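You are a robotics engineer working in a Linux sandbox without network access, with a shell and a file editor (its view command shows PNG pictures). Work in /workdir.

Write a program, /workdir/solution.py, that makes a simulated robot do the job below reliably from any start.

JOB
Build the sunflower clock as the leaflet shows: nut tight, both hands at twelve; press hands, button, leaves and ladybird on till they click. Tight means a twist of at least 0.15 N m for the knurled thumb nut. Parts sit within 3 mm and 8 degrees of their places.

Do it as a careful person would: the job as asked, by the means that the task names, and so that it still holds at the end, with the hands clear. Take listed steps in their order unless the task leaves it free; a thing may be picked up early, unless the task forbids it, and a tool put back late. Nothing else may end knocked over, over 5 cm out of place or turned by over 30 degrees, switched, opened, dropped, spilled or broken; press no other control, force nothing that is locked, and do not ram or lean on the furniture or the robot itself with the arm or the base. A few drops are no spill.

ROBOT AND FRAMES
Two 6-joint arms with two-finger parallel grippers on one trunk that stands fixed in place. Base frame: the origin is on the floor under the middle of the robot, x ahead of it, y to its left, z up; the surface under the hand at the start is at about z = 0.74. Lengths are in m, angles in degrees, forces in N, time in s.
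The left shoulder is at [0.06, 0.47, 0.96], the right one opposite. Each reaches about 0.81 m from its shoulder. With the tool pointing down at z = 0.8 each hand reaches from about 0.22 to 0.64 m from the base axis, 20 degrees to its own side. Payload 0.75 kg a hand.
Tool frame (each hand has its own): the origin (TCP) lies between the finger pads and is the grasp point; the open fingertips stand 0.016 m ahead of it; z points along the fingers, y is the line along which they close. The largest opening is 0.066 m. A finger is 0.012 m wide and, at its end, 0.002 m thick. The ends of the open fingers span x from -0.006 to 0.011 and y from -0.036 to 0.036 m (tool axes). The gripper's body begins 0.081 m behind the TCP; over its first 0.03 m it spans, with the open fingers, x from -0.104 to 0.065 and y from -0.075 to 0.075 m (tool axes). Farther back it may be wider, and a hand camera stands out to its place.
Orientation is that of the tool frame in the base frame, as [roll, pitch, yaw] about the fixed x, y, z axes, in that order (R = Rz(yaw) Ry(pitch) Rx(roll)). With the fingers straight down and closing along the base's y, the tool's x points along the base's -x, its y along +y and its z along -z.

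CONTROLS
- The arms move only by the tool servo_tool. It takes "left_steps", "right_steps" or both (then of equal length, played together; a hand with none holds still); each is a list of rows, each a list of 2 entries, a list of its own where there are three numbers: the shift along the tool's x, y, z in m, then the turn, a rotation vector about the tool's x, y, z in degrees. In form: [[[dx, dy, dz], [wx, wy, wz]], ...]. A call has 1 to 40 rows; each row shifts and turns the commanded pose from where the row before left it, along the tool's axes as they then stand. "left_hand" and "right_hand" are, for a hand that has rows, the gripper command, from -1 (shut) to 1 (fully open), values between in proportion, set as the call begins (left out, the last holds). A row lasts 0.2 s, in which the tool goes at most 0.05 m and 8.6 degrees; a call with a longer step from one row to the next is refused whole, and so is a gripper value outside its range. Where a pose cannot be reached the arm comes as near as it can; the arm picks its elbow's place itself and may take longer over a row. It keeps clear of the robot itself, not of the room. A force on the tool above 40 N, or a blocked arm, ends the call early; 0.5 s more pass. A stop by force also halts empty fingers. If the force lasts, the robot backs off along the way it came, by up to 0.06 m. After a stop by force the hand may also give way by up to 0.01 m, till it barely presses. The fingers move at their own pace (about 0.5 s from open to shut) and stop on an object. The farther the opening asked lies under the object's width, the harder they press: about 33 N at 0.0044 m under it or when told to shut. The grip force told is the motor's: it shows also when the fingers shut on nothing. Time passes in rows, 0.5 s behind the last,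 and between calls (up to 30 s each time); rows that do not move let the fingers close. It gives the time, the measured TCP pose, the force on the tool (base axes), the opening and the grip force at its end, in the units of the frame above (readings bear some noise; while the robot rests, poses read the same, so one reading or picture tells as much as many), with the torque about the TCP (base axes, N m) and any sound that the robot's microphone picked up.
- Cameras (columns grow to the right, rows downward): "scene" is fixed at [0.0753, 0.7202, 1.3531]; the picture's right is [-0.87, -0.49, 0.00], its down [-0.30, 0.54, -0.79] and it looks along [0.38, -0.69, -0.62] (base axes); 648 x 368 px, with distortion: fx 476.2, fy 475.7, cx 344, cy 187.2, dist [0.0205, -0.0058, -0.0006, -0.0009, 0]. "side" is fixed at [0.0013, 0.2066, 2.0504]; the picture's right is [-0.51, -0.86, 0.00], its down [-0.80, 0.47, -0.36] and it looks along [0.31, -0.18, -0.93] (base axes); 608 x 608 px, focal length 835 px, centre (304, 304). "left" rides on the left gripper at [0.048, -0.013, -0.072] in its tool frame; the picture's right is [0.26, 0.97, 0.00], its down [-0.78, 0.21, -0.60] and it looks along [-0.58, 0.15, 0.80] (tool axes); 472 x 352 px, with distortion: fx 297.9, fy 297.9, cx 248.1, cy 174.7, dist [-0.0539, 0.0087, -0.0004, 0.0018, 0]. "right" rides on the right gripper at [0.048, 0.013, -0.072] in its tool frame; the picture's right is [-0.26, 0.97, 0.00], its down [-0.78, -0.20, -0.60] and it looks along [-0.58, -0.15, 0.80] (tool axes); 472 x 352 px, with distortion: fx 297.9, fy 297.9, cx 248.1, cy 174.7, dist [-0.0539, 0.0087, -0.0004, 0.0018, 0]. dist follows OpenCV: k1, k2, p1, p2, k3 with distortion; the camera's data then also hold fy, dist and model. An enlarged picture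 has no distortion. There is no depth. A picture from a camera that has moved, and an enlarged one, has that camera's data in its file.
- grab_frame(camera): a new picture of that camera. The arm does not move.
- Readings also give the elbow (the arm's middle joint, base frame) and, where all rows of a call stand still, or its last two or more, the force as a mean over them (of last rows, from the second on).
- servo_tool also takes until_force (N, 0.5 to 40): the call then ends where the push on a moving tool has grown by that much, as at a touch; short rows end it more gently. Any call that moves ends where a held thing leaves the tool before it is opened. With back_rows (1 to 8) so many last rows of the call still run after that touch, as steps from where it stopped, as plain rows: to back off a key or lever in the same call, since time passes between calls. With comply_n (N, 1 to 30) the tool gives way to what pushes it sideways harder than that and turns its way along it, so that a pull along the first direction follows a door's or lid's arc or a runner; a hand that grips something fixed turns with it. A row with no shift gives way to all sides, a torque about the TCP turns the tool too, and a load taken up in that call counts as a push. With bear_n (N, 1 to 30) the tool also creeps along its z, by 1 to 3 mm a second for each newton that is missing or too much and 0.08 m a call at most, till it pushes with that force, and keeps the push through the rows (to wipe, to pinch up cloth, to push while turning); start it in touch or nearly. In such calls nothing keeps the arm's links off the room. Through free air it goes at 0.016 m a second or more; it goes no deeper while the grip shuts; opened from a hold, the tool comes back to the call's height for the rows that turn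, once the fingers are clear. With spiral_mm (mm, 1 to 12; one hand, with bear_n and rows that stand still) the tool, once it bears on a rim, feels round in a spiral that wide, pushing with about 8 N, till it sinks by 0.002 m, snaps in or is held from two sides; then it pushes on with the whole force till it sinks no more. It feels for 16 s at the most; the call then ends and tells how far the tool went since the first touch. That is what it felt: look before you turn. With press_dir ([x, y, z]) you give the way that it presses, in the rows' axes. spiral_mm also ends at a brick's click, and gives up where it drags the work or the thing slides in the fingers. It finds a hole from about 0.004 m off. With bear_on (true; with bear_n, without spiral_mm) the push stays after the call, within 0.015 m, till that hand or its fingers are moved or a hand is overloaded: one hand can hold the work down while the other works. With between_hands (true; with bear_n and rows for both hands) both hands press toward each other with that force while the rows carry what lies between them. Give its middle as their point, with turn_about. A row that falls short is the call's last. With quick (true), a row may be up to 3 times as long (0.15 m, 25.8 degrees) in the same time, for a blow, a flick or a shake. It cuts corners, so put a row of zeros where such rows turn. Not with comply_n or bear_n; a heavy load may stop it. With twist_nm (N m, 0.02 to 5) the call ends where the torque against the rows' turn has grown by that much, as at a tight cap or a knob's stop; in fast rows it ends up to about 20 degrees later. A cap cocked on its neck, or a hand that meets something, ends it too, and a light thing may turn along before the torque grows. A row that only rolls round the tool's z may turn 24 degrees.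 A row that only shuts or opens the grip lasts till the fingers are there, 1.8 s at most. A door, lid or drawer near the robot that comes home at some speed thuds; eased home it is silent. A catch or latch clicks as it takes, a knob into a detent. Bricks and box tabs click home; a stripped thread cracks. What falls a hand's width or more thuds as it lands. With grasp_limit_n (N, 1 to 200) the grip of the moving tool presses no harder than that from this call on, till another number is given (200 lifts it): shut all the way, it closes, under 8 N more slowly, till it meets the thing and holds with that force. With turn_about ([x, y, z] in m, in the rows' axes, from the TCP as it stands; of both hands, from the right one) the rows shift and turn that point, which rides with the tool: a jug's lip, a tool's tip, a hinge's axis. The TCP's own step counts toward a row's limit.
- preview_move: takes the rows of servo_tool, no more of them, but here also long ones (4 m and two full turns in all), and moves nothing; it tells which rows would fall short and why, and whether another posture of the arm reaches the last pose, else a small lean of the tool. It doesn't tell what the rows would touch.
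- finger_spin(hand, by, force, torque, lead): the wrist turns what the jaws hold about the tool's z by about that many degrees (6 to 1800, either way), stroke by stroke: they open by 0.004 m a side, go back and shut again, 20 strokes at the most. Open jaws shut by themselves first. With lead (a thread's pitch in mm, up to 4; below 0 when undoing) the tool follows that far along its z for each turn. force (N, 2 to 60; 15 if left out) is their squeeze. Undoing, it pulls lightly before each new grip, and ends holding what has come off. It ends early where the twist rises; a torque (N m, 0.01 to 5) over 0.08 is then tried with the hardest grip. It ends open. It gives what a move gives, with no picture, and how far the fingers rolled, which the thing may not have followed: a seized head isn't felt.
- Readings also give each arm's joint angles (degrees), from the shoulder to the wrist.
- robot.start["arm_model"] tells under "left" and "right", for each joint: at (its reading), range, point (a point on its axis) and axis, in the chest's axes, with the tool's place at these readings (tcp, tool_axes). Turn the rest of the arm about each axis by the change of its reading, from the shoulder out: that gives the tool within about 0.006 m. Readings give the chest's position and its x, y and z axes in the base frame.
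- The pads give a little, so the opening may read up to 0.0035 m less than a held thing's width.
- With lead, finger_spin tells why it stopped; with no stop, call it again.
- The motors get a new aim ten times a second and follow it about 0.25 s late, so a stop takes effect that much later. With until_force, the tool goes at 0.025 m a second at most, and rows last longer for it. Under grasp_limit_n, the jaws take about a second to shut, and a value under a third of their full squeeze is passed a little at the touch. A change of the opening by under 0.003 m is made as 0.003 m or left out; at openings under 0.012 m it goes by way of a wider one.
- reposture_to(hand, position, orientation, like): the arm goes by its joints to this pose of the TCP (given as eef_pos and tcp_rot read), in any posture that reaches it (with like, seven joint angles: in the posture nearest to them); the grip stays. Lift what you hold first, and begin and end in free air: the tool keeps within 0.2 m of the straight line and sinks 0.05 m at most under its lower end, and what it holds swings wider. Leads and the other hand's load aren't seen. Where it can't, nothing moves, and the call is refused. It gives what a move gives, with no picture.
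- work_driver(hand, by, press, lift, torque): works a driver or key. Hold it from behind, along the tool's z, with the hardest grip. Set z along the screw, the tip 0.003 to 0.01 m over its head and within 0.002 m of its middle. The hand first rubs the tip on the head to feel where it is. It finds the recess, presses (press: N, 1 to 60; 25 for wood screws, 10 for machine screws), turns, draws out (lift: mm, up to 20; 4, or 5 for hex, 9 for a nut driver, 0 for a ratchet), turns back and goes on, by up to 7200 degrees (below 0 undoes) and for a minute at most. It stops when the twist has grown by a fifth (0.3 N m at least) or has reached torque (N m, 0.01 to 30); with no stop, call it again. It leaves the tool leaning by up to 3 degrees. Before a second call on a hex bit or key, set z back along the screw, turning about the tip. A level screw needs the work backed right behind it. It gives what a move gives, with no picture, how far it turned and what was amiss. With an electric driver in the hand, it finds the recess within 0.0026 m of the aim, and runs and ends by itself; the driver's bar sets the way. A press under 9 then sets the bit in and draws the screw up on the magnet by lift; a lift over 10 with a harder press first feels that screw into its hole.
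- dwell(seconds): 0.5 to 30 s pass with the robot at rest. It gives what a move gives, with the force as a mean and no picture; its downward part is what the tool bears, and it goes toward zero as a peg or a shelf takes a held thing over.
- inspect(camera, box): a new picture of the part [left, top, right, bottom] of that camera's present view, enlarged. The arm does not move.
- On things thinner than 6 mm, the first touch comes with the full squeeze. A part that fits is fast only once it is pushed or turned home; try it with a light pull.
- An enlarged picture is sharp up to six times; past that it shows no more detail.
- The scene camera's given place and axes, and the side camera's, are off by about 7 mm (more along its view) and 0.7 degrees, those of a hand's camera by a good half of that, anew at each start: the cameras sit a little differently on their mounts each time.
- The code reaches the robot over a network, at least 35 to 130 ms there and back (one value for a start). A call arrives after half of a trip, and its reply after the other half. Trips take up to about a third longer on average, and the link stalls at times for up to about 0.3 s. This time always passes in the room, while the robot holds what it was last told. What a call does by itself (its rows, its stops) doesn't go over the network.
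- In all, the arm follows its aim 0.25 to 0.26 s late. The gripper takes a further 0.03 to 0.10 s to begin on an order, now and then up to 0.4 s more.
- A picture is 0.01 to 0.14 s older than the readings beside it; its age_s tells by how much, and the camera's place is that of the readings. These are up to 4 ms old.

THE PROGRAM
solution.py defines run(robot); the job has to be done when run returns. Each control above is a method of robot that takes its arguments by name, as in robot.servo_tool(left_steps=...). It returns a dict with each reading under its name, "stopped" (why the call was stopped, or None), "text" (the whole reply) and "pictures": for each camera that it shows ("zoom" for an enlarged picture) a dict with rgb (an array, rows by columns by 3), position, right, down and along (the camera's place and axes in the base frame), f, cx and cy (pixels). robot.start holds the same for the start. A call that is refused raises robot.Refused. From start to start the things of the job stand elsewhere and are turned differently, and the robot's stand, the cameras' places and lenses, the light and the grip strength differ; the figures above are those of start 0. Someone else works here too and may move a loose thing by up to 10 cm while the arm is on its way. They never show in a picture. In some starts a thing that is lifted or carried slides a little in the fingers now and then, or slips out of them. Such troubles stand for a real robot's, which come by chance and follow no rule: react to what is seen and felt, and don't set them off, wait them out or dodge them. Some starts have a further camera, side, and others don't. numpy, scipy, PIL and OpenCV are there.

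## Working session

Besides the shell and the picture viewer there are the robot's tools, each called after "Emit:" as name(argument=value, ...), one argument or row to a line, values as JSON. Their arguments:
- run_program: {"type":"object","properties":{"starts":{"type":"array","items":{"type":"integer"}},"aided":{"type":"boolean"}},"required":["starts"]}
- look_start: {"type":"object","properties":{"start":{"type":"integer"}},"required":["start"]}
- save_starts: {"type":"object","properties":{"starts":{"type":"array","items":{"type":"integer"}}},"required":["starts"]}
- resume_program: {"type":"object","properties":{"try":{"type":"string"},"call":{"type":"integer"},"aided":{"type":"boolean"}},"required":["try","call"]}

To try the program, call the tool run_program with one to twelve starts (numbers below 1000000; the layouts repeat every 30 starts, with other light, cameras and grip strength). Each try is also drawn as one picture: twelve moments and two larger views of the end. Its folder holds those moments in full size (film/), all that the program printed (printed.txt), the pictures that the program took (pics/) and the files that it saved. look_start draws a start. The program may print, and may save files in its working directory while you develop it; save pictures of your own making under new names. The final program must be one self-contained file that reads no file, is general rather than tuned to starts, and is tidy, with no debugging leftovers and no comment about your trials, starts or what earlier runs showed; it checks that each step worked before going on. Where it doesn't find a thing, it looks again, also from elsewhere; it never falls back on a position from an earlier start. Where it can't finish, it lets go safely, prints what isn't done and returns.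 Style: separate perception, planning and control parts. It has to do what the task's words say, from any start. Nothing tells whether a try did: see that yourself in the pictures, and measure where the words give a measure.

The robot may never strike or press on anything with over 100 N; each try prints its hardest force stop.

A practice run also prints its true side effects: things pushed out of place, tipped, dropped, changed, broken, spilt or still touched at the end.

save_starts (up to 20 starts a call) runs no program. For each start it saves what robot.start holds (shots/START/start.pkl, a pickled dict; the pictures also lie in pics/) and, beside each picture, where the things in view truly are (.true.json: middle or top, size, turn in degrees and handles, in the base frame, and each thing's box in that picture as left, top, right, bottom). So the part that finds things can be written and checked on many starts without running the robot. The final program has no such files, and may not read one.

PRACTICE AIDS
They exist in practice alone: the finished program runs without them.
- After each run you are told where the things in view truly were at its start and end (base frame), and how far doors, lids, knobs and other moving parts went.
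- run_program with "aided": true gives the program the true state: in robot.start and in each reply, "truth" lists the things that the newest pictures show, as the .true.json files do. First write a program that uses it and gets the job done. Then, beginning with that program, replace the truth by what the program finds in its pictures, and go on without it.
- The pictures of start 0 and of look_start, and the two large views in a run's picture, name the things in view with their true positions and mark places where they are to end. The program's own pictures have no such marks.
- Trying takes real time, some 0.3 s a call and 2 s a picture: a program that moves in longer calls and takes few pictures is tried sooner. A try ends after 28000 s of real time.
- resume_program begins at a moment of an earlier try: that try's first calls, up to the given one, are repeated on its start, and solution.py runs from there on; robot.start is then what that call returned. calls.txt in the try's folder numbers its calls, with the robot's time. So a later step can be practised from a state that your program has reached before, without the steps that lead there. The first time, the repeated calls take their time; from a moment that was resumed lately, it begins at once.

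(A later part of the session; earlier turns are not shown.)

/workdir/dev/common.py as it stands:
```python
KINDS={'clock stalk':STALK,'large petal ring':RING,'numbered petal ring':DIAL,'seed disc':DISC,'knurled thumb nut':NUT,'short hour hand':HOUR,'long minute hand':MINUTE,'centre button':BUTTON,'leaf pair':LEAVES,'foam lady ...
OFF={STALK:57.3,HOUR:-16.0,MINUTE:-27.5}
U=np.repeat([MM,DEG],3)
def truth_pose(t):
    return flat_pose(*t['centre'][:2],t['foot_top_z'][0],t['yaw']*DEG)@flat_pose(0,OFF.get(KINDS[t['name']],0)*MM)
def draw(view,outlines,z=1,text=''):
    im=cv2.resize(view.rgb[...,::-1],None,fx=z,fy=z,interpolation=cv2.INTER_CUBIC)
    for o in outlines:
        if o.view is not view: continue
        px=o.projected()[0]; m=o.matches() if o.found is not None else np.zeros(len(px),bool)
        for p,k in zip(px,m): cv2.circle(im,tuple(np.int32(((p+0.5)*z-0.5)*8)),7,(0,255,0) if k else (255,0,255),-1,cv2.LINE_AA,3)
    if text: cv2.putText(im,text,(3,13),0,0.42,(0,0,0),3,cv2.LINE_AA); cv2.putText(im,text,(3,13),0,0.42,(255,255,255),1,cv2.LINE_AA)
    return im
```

Emit:
run_program(
  starts=[31,32,35,39,53,4,1,2,3,7],
  aided=true,
)

```text
start 31: the program ran to its end; ended at 1102 s after 993 calls; force stops 0; side effects: none; picture: runs/034_start31/film.png
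truly, at the start (base frame, m): clock stalk middle [0.364, 0.037, 0.787], turned -89.0 degrees; large petal ring middle [0.531, 0.193, 0.745], turned 11.0 degrees; numbered petal ring middle [0.523, -0.135, 0.745], turned -86.0 degrees; seed disc middle [0.317, 0.285, 0.746], turned 89.0 degrees; knurled thumb nut middle [0.305, -0.044, 0.745], turned -68.0 degrees; short hour hand middle [0.413, -0.206, 0.745], turned -12.0 degrees; long minute hand middle [0.264, -0.144, 0.745], turned 138.0 degrees; centre button middle [0.245, 0.167, 0.747], turned 95.0 degrees; leaf pair middle [0.339, 0.171, 0.746], turned -87.0 degrees; foam ladybird middle [0.468, 0.318, 0.749], turned -104.0 degrees; spire middle [0.282, 0.435, 0.758], turned -90.0 degrees; leaflet middle [0.741, 0.003, 0.873], turned -89.0 degrees; onion dome middle [0.332, 0.505, 0.77], turned -90.0 degrees; pavilion roof middle [0.482, 0.495, 0.763], turned -86.0 degrees
truly, at the end (base frame, m): clock stalk middle [0.303, 0.06, 0.787], turned -167.0 degrees; large petal ring middle [0.316, 0.005, 0.767], turned -166.0 degrees; numbered petal ring middle [0.316, 0.004, 0.778], turned -166.0 degrees; seed disc middle [0.327, 0.023, 0.81], turned 180.0 degrees; knurled thumb nut middle [0.333, -0.133, 0.745], turned -77.0 degrees; short hour hand middle [0.413, -0.206, 0.745], turned -12.0 degrees; long minute hand middle [0.264, -0.144, 0.745], turned 138.0 degrees; centre button middle [0.245, 0.167, 0.747], turned 95.0 degrees; leaf pair middle [0.339, 0.171, 0.746], turned -87.0 degrees; foam ladybird middle [0.468, 0.318, 0.749], turned -104.0 degrees; lotus petal middle [0.458, -0.599, 0.788], turned -90.0 degrees; lotus petal middle [0.458, -0.675, 0.788], turned -90.0 degrees; lotus petal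 middle [0.458, -0.751, 0.788], turned -90.0 degrees; leaflet middle [0.741, 0.003, 0.873], turned -89.0 degrees; petal rack middle [0.497, -0.675, 0.753], turned -90.0 degrees; lotus petal middle [0.578, -0.633, 0.788], turned -90.0 degrees
Setback: dropped.
Setback: the seed disc is lost from sight.
Setback: the seed disc is not where it was.
    if state['since'] >= 2: raise RuntimeError('no progress')
                            ^^^^^^^^^^^^^^^^^^^^^^^^^^^^^^^^^
RuntimeError: no progress

calls 993 real 942 cpu 130

start 32: the program ran to its end; ended at 972 s after 886 calls; force stops 0; side effects: none; picture: runs/034_start32/film.png
truly, at the start (base frame, m): clock stalk middle [0.455, 0.1, 0.787], turned -90.0 degrees; large petal ring middle [0.588, 0.319, 0.745], turned 87.0 degrees; numbered petal ring middle [0.614, -0.143, 0.745], turned 91.0 degrees; seed disc middle [0.492, -0.006, 0.746], turned 44.0 degrees; knurled thumb nut middle [0.606, 0.038, 0.745], turned -170.0 degrees; short hour hand middle [0.48, -0.112, 0.745], turned 25.0 degrees; long minute hand middle [0.354, -0.143, 0.745], turned 99.0 degrees; centre button middle [0.384, 0.214, 0.747], turned -25.0 degrees; leaf pair middle [0.41, 0.319, 0.746], turned -94.0 degrees; foam ladybird middle [0.332, 0.227, 0.749], turned -158.0 degrees; spire middle [0.382, 0.485, 0.758], turned -90.0 degrees; onion dome middle [0.432, 0.555, 0.77], turned -90.0 degrees; pavilion roof middle [0.582, 0.545, 0.763], turned -86.0 degrees; flower urn middle [0.387, 0.635, 0.776], turned -90.0 degrees
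truly, at the end (base frame, m): clock stalk middle [0.338, 0.053, 0.787], turned -168.0 degrees; large petal ring middle [0.353, 0.006, 0.787], turned -171.0 degrees; numbered petal ring middle [0.614, -0.143, 0.745], turned 91.0 degrees; seed disc middle [0.492, -0.006, 0.746], turned 44.0 degrees; knurled thumb nut middle [0.606, 0.038, 0.745], turned -170.0 degrees; short hour hand middle [0.48, -0.112, 0.745], turned 25.0 degrees; long minute hand middle [0.354, -0.143, 0.745], turned 99.0 degrees; centre button middle [0.384, 0.214, 0.747], turned -25.0 degrees; leaf pair middle [0.41, 0.319, 0.746], turned -94.0 degrees; foam ladybird middle [0.332, 0.227, 0.749], turned -158.0 degrees; spire middle [0.382, 0.485, 0.758], turned -90.0 degrees; onion dome middle [0.432, 0.555, 0.77], turned -90.0 degrees
Setback: dropped.
Setback: the large petal ring is not on its post.
Setback: the large petal ring is not on its post.
    if state['since'] >= 2: raise RuntimeError('no progress')
                            ^^^^^^^^^^^^^^^^^^^^^^^^^^^^^^^^^
RuntimeError: no progress

calls 886 real 785 cpu 93

start 35: the program ran to its end; ended at 927 s after 876 calls; force stops 0; side effects: none; picture: runs/034_start35/film.png
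truly, at the start (base frame, m): clock stalk middle [0.349, 0.015, 0.787], turned -89.0 degrees; large petal ring middle [0.476, 0.231, 0.745], turned -103.0 degrees; numbered petal ring middle [0.511, -0.219, 0.745], turned 65.0 degrees; seed disc middle [0.518, -0.037, 0.746], turned -109.0 degrees; knurled thumb nut middle [0.251, -0.077, 0.745], turned 17.0 degrees; short hour hand middle [0.273, -0.151, 0.745], turned -28.0 degrees; long minute hand middle [0.334, -0.251, 0.745], turned -166.0 degrees; centre button middle [0.341, -0.107, 0.747], turned 56.0 degrees; leaf pair middle [0.278, 0.272, 0.746], turned 56.0 degrees; foam ladybird middle [0.325, 0.128, 0.749], turned 11.0 degrees; spire middle [0.282, 0.385, 0.758], turned -90.0 degrees; onion dome middle [0.332, 0.455, 0.77], turned -90.0 degrees; pavilion roof middle [0.482, 0.445, 0.763], turned -86.0 degrees; leaflet middle [0.752, 0.054, 0.873], turned -96.0 degrees
truly, at the end (base frame, m): clock stalk middle [0.315, 0.06, 0.787], turned -166.0 degrees; large petal ring middle [0.322, 0.003, 0.784], turned -169.0 degrees; numbered petal ring middle [0.511, -0.219, 0.745], turned 65.0 degrees; seed disc middle [0.518, -0.037, 0.746], turned -109.0 degrees; knurled thumb nut middle [0.251, -0.077, 0.745], turned 17.0 degrees; short hour hand middle [0.273, -0.151, 0.745], turned -28.0 degrees; long minute hand middle [0.334, -0.251, 0.745], turned -166.0 degrees; centre button middle [0.341, -0.107, 0.747], turned 56.0 degrees; leaf pair middle [0.278, 0.272, 0.746], turned 56.0 degrees; foam ladybird middle [0.358, 0.191, 0.749], turned 19.0 degrees; lotus petal middle [0.458, -0.649, 0.788], turned -90.0 degrees; spire middle [0.282, 0.385, 0.758], turned -90.0 degrees; leaflet middle [0.752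, 0.054, 0.873], turned -96.0 degrees; lotus petal middle [0.578, -0.683, 0.788], turned -90.0 degrees; onion dome middle [0.332, 0.455, 0.77], turned -90.0 degrees; petal rack middle [0.497, -0.725, 0.753], turned -90.0 degrees
Setback: dropped.
Setback: the large petal ring is not where it was.
Setback: the large petal ring is not where it was.
    if state['since'] >= 2: raise RuntimeError('no progress')
                            ^^^^^^^^^^^^^^^^^^^^^^^^^^^^^^^^^
RuntimeError: no progress

calls 876 real 762 cpu 83

start 39: the program ran to its end; ended at 2518 s after 2260 calls; force stops 0; side effects: sc nut is still touched; picture: runs/034_start39/film.png
truly, at the start (base frame, m): clock stalk middle [0.359, 0.074, 0.787], turned -101.0 degrees; large petal ring middle [0.456, 0.265, 0.745], turned 57.0 degrees; numbered petal ring middle [0.409, -0.279, 0.745], turned -165.0 degrees; seed disc middle [0.436, -0.121, 0.746], turned -81.0 degrees; knurled thumb nut middle [0.427, -0.055, 0.745], turned -77.0 degrees; short hour hand middle [0.257, -0.043, 0.745], turned 167.0 degrees; long minute hand middle [0.254, -0.147, 0.745], turned -171.0 degrees; centre button middle [0.313, -0.042, 0.747], turned -95.0 degrees; leaf pair middle [0.262, 0.272, 0.746], turned 88.0 degrees; foam ladybird middle [0.527, 0.021, 0.749], turned -23.0 degrees
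truly, at the end (base frame, m): clock stalk middle [0.305, 0.056, 0.787], turned -165.0 degrees; large petal ring middle [0.32, 0.001, 0.767], turned -163.0 degrees; numbered petal ring middle [0.323, -0.004, 0.787], turned -153.0 degrees; seed disc middle [0.321, 0.001, 0.799], turned -67.0 degrees; knurled thumb nut middle [0.323, 0.001, 0.857], turned -121.0 degrees; short hour hand middle [0.353, 0.15, 0.745], turned -146.0 degrees; long minute hand middle [0.254, -0.147, 0.745], turned -171.0 degrees; centre button middle [0.297, -0.121, 0.747], turned -104.0 degrees; leaf pair middle [0.262, 0.272, 0.746], turned 88.0 degrees; foam ladybird middle [0.527, 0.021, 0.749], turned -23.0 degrees; flower urn middle [0.287, 0.585, 0.776], turned -90.0 degrees; onion dome middle [0.332, 0.505, 0.77], turned -90.0 degrees; spire middle [0.282, 0.435, 0.758], turned -90.0 degrees; pavilion roof middle [0.482, 0.495, 0.763], turned -86.0 degrees; pavilion floor middle [0.427, 0.72, 0.754], turned -90.0 degrees; leaflet middle [0.754, 0.094, 0.873], turned -84.0 degrees
Setback: the stalk is not where it was.
Setback: dropped.
Setback: the thumb nut is not to be seen.
Setback: dropped.
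Setback: the stalk is not where it was.
Setback: the stalk is not where it was.
    if state['since'] >= 2: raise RuntimeError('no progress')
                            ^^^^^^^^^^^^^^^^^^^^^^^^^^^^^^^^^
RuntimeError: no progress

calls 2260 real 1947 cpu 280

start 53: the program ran to its end; ended at 2185 s after 1994 calls; force stops 0; side effects: none; picture: runs/034_start53/film.png
truly, at the start (base frame, m): clock stalk middle [0.421, 0.152, 0.787], turned 113.0 degrees; large petal ring middle [0.499, 0.343, 0.745], turned -11.0 degrees; numbered petal ring middle [0.539, -0.08, 0.745], turned 7.0 degrees; seed disc middle [0.246, 0.052, 0.746], turned -143.0 degrees; knurled thumb nut middle [0.404, -0.112, 0.745], turned 157.0 degrees; short hour hand middle [0.405, -0.002, 0.745], turned 162.0 degrees; long minute hand middle [0.334, -0.026, 0.745], turned 158.0 degrees; centre button middle [0.292, -0.138, 0.747], turned 60.0 degrees; leaf pair middle [0.27, 0.337, 0.746], turned 151.0 degrees; foam ladybird middle [0.379, 0.364, 0.749], turned 0.0 degrees; spire middle [0.282, 0.485, 0.758], turned -90.0 degrees; onion dome middle [0.332, 0.555, 0.77], turned -90.0 degrees
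truly, at the end (base frame, m): clock stalk middle [0.289, 0.063, 0.787], turned -167.0 degrees; large petal ring middle [0.303, 0.007, 0.767], turned -167.0 degrees; numbered petal ring middle [0.302, 0.006, 0.778], turned -167.0 degrees; seed disc middle [0.302, 0.007, 0.79], turned 128.0 degrees; knurled thumb nut middle [0.302, 0.007, 0.801], turned -71.0 degrees; short hour hand middle [0.34, 0.02, 0.792], turned -73.0 degrees; long minute hand middle [0.451, 0.079, 0.745], turned 174.0 degrees; centre button middle [0.292, -0.138, 0.747], turned 60.0 degrees; leaf pair middle [0.27, 0.337, 0.746], turned 151.0 degrees; foam ladybird middle [0.379, 0.364, 0.749], turned 0.0 degrees; onion dome middle [0.332, 0.555, 0.77], turned -90.0 degrees; spire middle [0.282, 0.485, 0.758], turned -90.0 degrees; flower urn middle [0.287, 0.635, 0.776], turned -90.0 degrees; lotus petal middle [0.458, -0.549, 0.788], turned -90.0 degrees; lotus petal middle [0.458, -0.625, 0.788], turned -90.0 degrees; pavilion roof middle [0.482, 0.545, 0.763], turned -86.0 degrees
Setback: a move has ended early.
Setback: the stalk is not where it was.
Setback: dropped.
Setback: dropped.
Setback: the hour hand is not to be seen.
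Setback: the hour hand is not to be seen.
    if state['since'] >= 2: raise RuntimeError('no progress')
                            ^^^^^^^^^^^^^^^^^^^^^^^^^^^^^^^^^
RuntimeError: no progress

calls 1994 real 2077 cpu 236

start 4: the program ran to its end; ended at 1289 s after 1225 calls; force stops 0; side effects: none; picture: runs/034_start4/film.png
truly, at the start (base frame, m): clock stalk middle [0.476, -0.086, 0.787], turned -115.0 degrees; large petal ring middle [0.524, 0.114, 0.745], turned 83.0 degrees; numbered petal ring middle [0.524, -0.319, 0.745], turned -108.0 degrees; seed disc middle [0.291, -0.005, 0.746], turned -40.0 degrees; knurled thumb nut middle [0.266, -0.188, 0.745], turned -170.0 degrees; short hour hand middle [0.341, -0.23, 0.745], turned 46.0 degrees; long minute hand middle [0.34, -0.326, 0.745], turned -93.0 degrees; centre button middle [0.256, 0.089, 0.747], turned 25.0 degrees; leaf pair middle [0.262, 0.241, 0.746], turned -81.0 degrees; foam ladybird middle [0.389, 0.192, 0.749], turned -133.0 degrees; spire middle [0.282, 0.335, 0.758], turned -90.0 degrees; leaflet middle [0.738, -0.078, 0.873], turned -91.0 degrees; onion dome middle [0.332, 0.405, 0.77], turned -90.0 degrees; lotus petal middle [0.458, -0.699, 0.788], turned -90.0 degrees; pavilion roof middle [0.482, 0.395, 0.763], turned -86.0 degrees
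truly, at the end (base frame, m): clock stalk middle [0.305, 0.06, 0.787], turned -168.0 degrees; large petal ring middle [0.316, 0.004, 0.767], turned -168.0 degrees; numbered petal ring middle [0.309, 0.002, 0.787], turned -167.0 degrees; seed disc middle [0.332, -0.145, 0.746], turned -53.0 degrees; knurled thumb nut middle [0.266, -0.188, 0.745], turned -170.0 degrees; short hour hand middle [0.341, -0.23, 0.745], turned 46.0 degrees; long minute hand middle [0.34, -0.326, 0.745], turned -93.0 degrees; centre button middle [0.256, 0.089, 0.747], turned 25.0 degrees; leaf pair middle [0.262, 0.241, 0.746], turned -81.0 degrees; foam ladybird middle [0.389, 0.192, 0.749], turned -133.0 degrees; onion dome middle [0.332, 0.405, 0.77], turned -90.0 degrees; spire middle [0.282, 0.335, 0.758], turned -90.0 degrees; pavilion floor middle [0.427, 0.62, 0.754], turned -90.0 degrees; pavilion roof middle [0.482, 0.395, 0.763], turned -86.0 degrees; leaflet middle [0.738, -0.078, 0.873], turned -91.0 degrees
Setback: dropped.
Setback: dropped.
Setback: the numbered petal ring is not where it was.
Setback: the numbered petal ring is not where it was.
    if state['since'] >= 2: raise RuntimeError('no progress')
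                            ^^^^^^^^^^^^^^^^^^^^^^^^^^^^^^^^^
RuntimeError: no progress

calls 1225 real 1034 cpu 122

start 1: the program ran to its end; ended at 1689 s after 1604 calls; force stops 0; side effects: sc nut is still touched; picture: runs/034_start1/film.png
truly, at the start (base frame, m): clock stalk middle [0.364, 0.036, 0.787], turned -89.0 degrees; large petal ring middle [0.531, 0.193, 0.745], turned 11.0 degrees; numbered petal ring middle [0.523, -0.136, 0.745], turned -86.0 degrees; seed disc middle [0.317, 0.285, 0.746], turned 89.0 degrees; knurled thumb nut middle [0.305, -0.044, 0.745], turned -68.0 degrees; short hour hand middle [0.413, -0.206, 0.745], turned -12.0 degrees; long minute hand middle [0.264, -0.144, 0.745], turned 138.0 degrees; centre button middle [0.246, 0.167, 0.747], turned 95.0 degrees; leaf pair middle [0.339, 0.171, 0.746], turned -87.0 degrees; foam ladybird middle [0.468, 0.317, 0.749], turned -104.0 degrees; spire middle [0.282, 0.435, 0.758], turned -90.0 degrees
truly, at the end (base frame, m): clock stalk middle [0.304, 0.061, 0.787], turned -167.0 degrees; large petal ring middle [0.317, 0.006, 0.767], turned -167.0 degrees; numbered petal ring middle [0.318, -0.002, 0.787], turned -166.0 degrees; seed disc middle [0.317, 0.005, 0.799], turned 179.0 degrees; knurled thumb nut middle [0.316, 0.005, 0.854], turned 88.0 degrees; short hour hand middle [0.413, -0.206, 0.745], turned -12.0 degrees; long minute hand middle [0.264, -0.144, 0.745], turned 138.0 degrees; centre button middle [0.246, 0.167, 0.747], turned 95.0 degrees; leaf pair middle [0.339, 0.171, 0.746], turned -87.0 degrees; foam ladybird middle [0.468, 0.317, 0.749], turned -104.0 degrees; flower urn middle [0.287, 0.585, 0.776], turned -90.0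 degrees; onion dome middle [0.332, 0.505, 0.77], turned -90.0 degrees; spire middle [0.282, 0.435, 0.758], turned -90.0 degrees; pavilion roof middle [0.482, 0.495, 0.763], turned -86.0 degrees; pavilion floor middle [0.427, 0.72, 0.754], turned -90.0 degrees; leaflet middle [0.741, 0.003, 0.873], turned -89.0 degrees
Setback: a move has ended early.
Setback: dropped.
Setback: the thumb nut has slid.
Setback: dropped.
Setback: the stalk is not where it was.
Setback: the stalk is not where it was.
    if state['since'] >= 2: raise RuntimeError('no progress')
                            ^^^^^^^^^^^^^^^^^^^^^^^^^^^^^^^^^
RuntimeError: no progress

calls 1604 real 1424 cpu 158

start 2: the program ran to its end; ended at 2085 s after 2134 calls; force stops 0; side effects: none; picture: runs/034_start2/film.png
truly, at the start (base frame, m): clock stalk middle [0.455, 0.1, 0.787], turned -90.0 degrees; large petal ring middle [0.588, 0.32, 0.745], turned 87.0 degrees; numbered petal ring middle [0.614, -0.142, 0.745], turned 91.0 degrees; seed disc middle [0.492, -0.006, 0.746], turned 44.0 degrees; knurled thumb nut middle [0.606, 0.039, 0.745], turned -169.0 degrees; short hour hand middle [0.48, -0.111, 0.745], turned 25.0 degrees; long minute hand middle [0.354, -0.143, 0.745], turned 99.0 degrees; centre button middle [0.384, 0.214, 0.747], turned -25.0 degrees; leaf pair middle [0.41, 0.32, 0.746], turned -94.0 degrees; foam ladybird middle [0.332, 0.227, 0.749], turned -158.0 degrees; spire middle [0.382, 0.485, 0.758], turned -90.0 degrees; onion dome middle [0.432, 0.555, 0.77], turned -90.0 degrees
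truly, at the end (base frame, m): clock stalk middle [0.337, 0.057, 0.787], turned -167.0 degrees; large petal ring middle [0.35, 0.002, 0.767], turned -166.0 degrees; numbered petal ring middle [0.35, 0.002, 0.778], turned -168.0 degrees; seed disc middle [0.349, 0.001, 0.79], turned 77.0 degrees; knurled thumb nut middle [0.38, 0.022, 0.795], turned -77.0 degrees; short hour hand middle [0.48, -0.111, 0.745], turned 25.0 degrees; long minute hand middle [0.354, -0.143, 0.745], turned 99.0 degrees; centre button middle [0.384, 0.214, 0.747], turned -25.0 degrees; leaf pair middle [0.41, 0.32, 0.746], turned -94.0 degrees; foam ladybird middle [0.332, 0.227, 0.749], turned -158.0 degrees; spire middle [0.382, 0.485, 0.758], turned -90.0 degrees; onion dome middle [0.432, 0.555, 0.77], turned -90.0 degrees; lotus petal middle [0.558, -0.549, 0.788], turned -90.0 degrees; lotus petal middle [0.558, -0.625, 0.788], turned -90.0 degrees; lotus petal middle [0.558, -0.701, 0.788], turned -90.0 degrees; pavilion roof middle [0.582, 0.545, 0.763], turned -86.0 degrees
Setback: dropped.
Setback: dropped.
Setback: the thumb nut is not to be seen.
Setback: there is no place for the thumb nut.
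    if state['since'] >= 2: raise RuntimeError('no progress')
                            ^^^^^^^^^^^^^^^^^^^^^^^^^^^^^^^^^
RuntimeError: no progress

calls 2134 real 1865 cpu 385

start 3: the program ran to its end; ended at 901 s after 847 calls; force stops 0; side effects: none; picture: runs/034_start3/film.png
truly, at the start (base frame, m): clock stalk middle [0.373, 0.063, 0.787], turned -95.0 degrees; large petal ring middle [0.411, 0.26, 0.745], turned 81.0 degrees; numbered petal ring middle [0.491, -0.115, 0.745], turned 167.0 degrees; seed disc middle [0.554, 0.093, 0.746], turned 77.0 degrees; knurled thumb nut middle [0.347, -0.049, 0.745], turned -138.0 degrees; short hour hand middle [0.303, -0.127, 0.745], turned -10.0 degrees; long minute hand middle [0.291, -0.206, 0.745], turned 133.0 degrees; centre button middle [0.285, -0.028, 0.747], turned 41.0 degrees; leaf pair middle [0.238, 0.227, 0.746], turned -108.0 degrees; foam ladybird middle [0.302, 0.392, 0.749], turned 83.0 degrees; spire middle [0.282, 0.435, 0.758], turned -90.0 degrees
truly, at the end (base frame, m): clock stalk middle [0.296, 0.076, 0.787], turned -166.0 degrees; large petal ring middle [0.309, 0.02, 0.767], turned -166.0 degrees; numbered petal ring middle [0.301, 0.021, 0.787], turned -166.0 degrees; seed disc middle [0.554, 0.093, 0.746], turned 77.0 degrees; knurled thumb nut middle [0.383, -0.099, 0.745], turned -145.0 degrees; short hour hand middle [0.303, -0.127, 0.745], turned -10.0 degrees; long minute hand middle [0.291, -0.206, 0.745], turned 133.0 degrees; centre button middle [0.347, -0.136, 0.747], turned 27.0 degrees; leaf pair middle [0.238, 0.227, 0.746], turned -108.0 degrees; foam ladybird middle [0.302, 0.392, 0.749], turned 83.0 degrees; lotus petal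 middle [0.458, -0.599, 0.788], turned -90.0 degrees; lotus petal middle [0.458, -0.675, 0.788], turned -90.0 degrees; lotus petal middle [0.458, -0.751, 0.788], turned -90.0 degrees; lotus petal middle [0.578, -0.633, 0.788], turned -90.0 degrees; petal rack middle [0.497, -0.675, 0.753], turned -90.0 degrees; leaflet middle [0.754, 0.036, 0.873], turned -93.0 degrees
Setback: dropped.
Setback: the numbered petal ring is not where it was.
Setback: the numbered petal ring is not where it was.
    if state['since'] >= 2: raise RuntimeError('no progress')
                            ^^^^^^^^^^^^^^^^^^^^^^^^^^^^^^^^^
RuntimeError: no progress

calls 847 real 760 cpu 94

start 7: the program ran to its end; ended at 1440 s after 1387 calls; force stops 0; side effects: none; picture: runs/034_start7/film.png
truly, at the start (base frame, m): clock stalk middle [0.348, 0.106, 0.787], turned -170.0 degrees; large petal ring middle [0.56, 0.266, 0.745], turned -20.0 degrees; numbered petal ring middle [0.602, -0.112, 0.745], turned -90.0 degrees; seed disc middle [0.618, 0.087, 0.746], turned -34.0 degrees; knurled thumb nut middle [0.477, -0.05, 0.745], turned -68.0 degrees; short hour hand middle [0.344, -0.04, 0.745], turned -55.0 degrees; long minute hand middle [0.458, -0.203, 0.745], turned 39.0 degrees; centre button middle [0.405, -0.108, 0.747], turned -128.0 degrees; leaf pair middle [0.348, 0.343, 0.746], turned -4.0 degrees; foam ladybird middle [0.464, 0.059, 0.749], turned -110.0 degrees; spire middle [0.332, 0.435, 0.758], turned -90.0 degrees; onion dome middle [0.382, 0.505, 0.77], turned -90.0 degrees; pavilion roof middle [0.532, 0.495, 0.763], turned -86.0 degrees
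truly, at the end (base frame, m): clock stalk middle [0.337, 0.054, 0.787], turned -168.0 degrees; large petal ring middle [0.348, -0.002, 0.767], turned -168.0 degrees; numbered petal ring middle [0.348, -0.002, 0.778], turned -168.0 degrees; seed disc middle [0.409, 0.065, 0.767], turned 158.0 degrees; knurled thumb nut middle [0.477, -0.05, 0.745], turned -68.0 degrees; short hour hand middle [0.466, -0.109, 0.745], turned -70.0 degrees; long minute hand middle [0.458, -0.203, 0.745], turned 39.0 degrees; centre button middle [0.405, -0.108, 0.747], turned -128.0 degrees; leaf pair middle [0.348, 0.343, 0.746], turned -4.0 degrees; foam ladybird middle [0.464, 0.059, 0.749], turned -110.0 degrees; flower urn middle [0.337, 0.585, 0.776], turned -90.0 degrees; onion dome middle [0.382, 0.505, 0.77], turned -90.0 degrees; spire middle [0.332, 0.435, 0.758], turned -90.0 degrees; lotus petal middle [0.508, -0.599, 0.788], turned -90.0 degrees; lotus petal middle [0.508, -0.675, 0.788], turned -90.0 degrees; pavilion roof middle [0.532, 0.495, 0.763], turned -86.0 degrees
Setback: the numbered petal ring is not where it was.
Setback: dropped.
Setback: the seed disc is not to be seen.
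Setback: the seed disc is not to be seen.
    if state['since'] >= 2: raise RuntimeError('no progress')
                            ^^^^^^^^^^^^^^^^^^^^^^^^^^^^^^^^^
RuntimeError: no progress

calls 1387 real 1183 cpu 162
```

```bash
cd /workdir; ls; wc -l src/*; cat dev/build.sh; cat dev/x0.py; cat dev/x1.py; ls runs | tail -15
```

```text
__pycache__
dev
old
pics
runs
shots
solution.py
src
start0
tmp
   256 src/00_head.py
   192 src/10_kit.py
   315 src/20_track.py
   126 src/22_colour.py
   372 src/25_scene.py
    75 src/30_kin.py
   298 src/35_plan.py
   233 src/40_arm.py
   507 src/50_job.py
  2374 total
#!/bin/bash
# usage: dev/build.sh [experiment.py]
cd /workdir
if [ -z "$1" ]; then cat src/*.py > solution.py; else cat src/*.py dev/common.py dev/hook.py "$1" > solution.py; fi
python3 -m py_compile solution.py && wc -l solution.py
def experiment(robot):
    Job.SETBACKS = 4
    job = Job(robot); job.run()
    Dev.current = None
    if Dev.truth: true_state(job)
def experiment(robot):
    """Drops parts on the way to the clock."""
    rng = np.random.default_rng(int(abs(sum(robot.start['left_eef_pos']) + sum(robot.start['right_tcp_rot'])) * 1e4))
    todo = [k for k in STEPS if rng.random() < (0.8 if k is NUT else 0.55)]
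    note('inject', [k.name for k in todo])
    Job.SETBACKS = 30
    job = Job(robot); travel = Handler.travel; step = Job.step; state = dict(since=0, left=99)
    def dropping(self, arm, goal, load=None):
        if load is None or load.kind not in todo or sys._getframe(1).f_code.co_name != 'run':
            return travel(self, arm, goal, load)
        todo.remove(load.kind)
        arm.rebase(arm.joints + arm.lead); arm.reset(arm.bias)
        path = self.planner.way(arm, goal, load); post = (self.scene.stalk.pose @ load.kind.seat_pose())[:3, 3]
        away = [norm(((arm.true_pose(j) @ load.frame.local)[:3, 3] - post)[:2]) for j in path]
        wanted = rng.uniform(0.005, 0.13 if load.radius > 0.05 else 0.09)
        k = next(i for i, d in enumerate(away) if d < wanted or i == len(away) - 1)
        arm.follow(path[:k + 1]); h = load.pose[2, 3] - TABLE_Z
        arm.set_gap(FULL_OPENING); arm.grip()
        robot.grab_frame(camera='scene')
        T = {KINDS[n]: t for n, t in Dev.truth.items() if n in KINDS}; t = T[load.kind]; r = inverse(truth_pose(T[STALK])) @ truth_pose(t)
        note('DROP', load.kind.name, f'from {away[k] / MM:.0f} h {h / MM:.0f} ->', (r[:3, 3] / MM).round(0), f'r {norm(r[:2, 3]) / MM:.0f} yaw {yaw_of(r) / DEG:.0f} tilt', t['tilt'], 'age', Dev.calls - t['call'])
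        raise Setback('dropped')
    Handler.travel = dropping
    attempt = Job.attempt
    def counting(self, action, *a):
        ok = attempt(self, action, *a)
        if action == self.build and not ok:
            left = len(self.undone()) + len(todo)
            state['since'] = state['since'] + 1 if left == state['left'] else 0; state['left'] = left
            if state['since'] >= 2: raise RuntimeError('no progress')
        return ok
    Job.attempt = counting
    try: job.run()
    finally:
        Dev.current = None
        if Dev.truth: true_state(job)
033_start37
033_start38
033_start39
033_start53
033_start54
034_start1
034_start2
034_start3
034_start31
034_start32
034_start35
034_start39
034_start4
034_start53
034_start7
```

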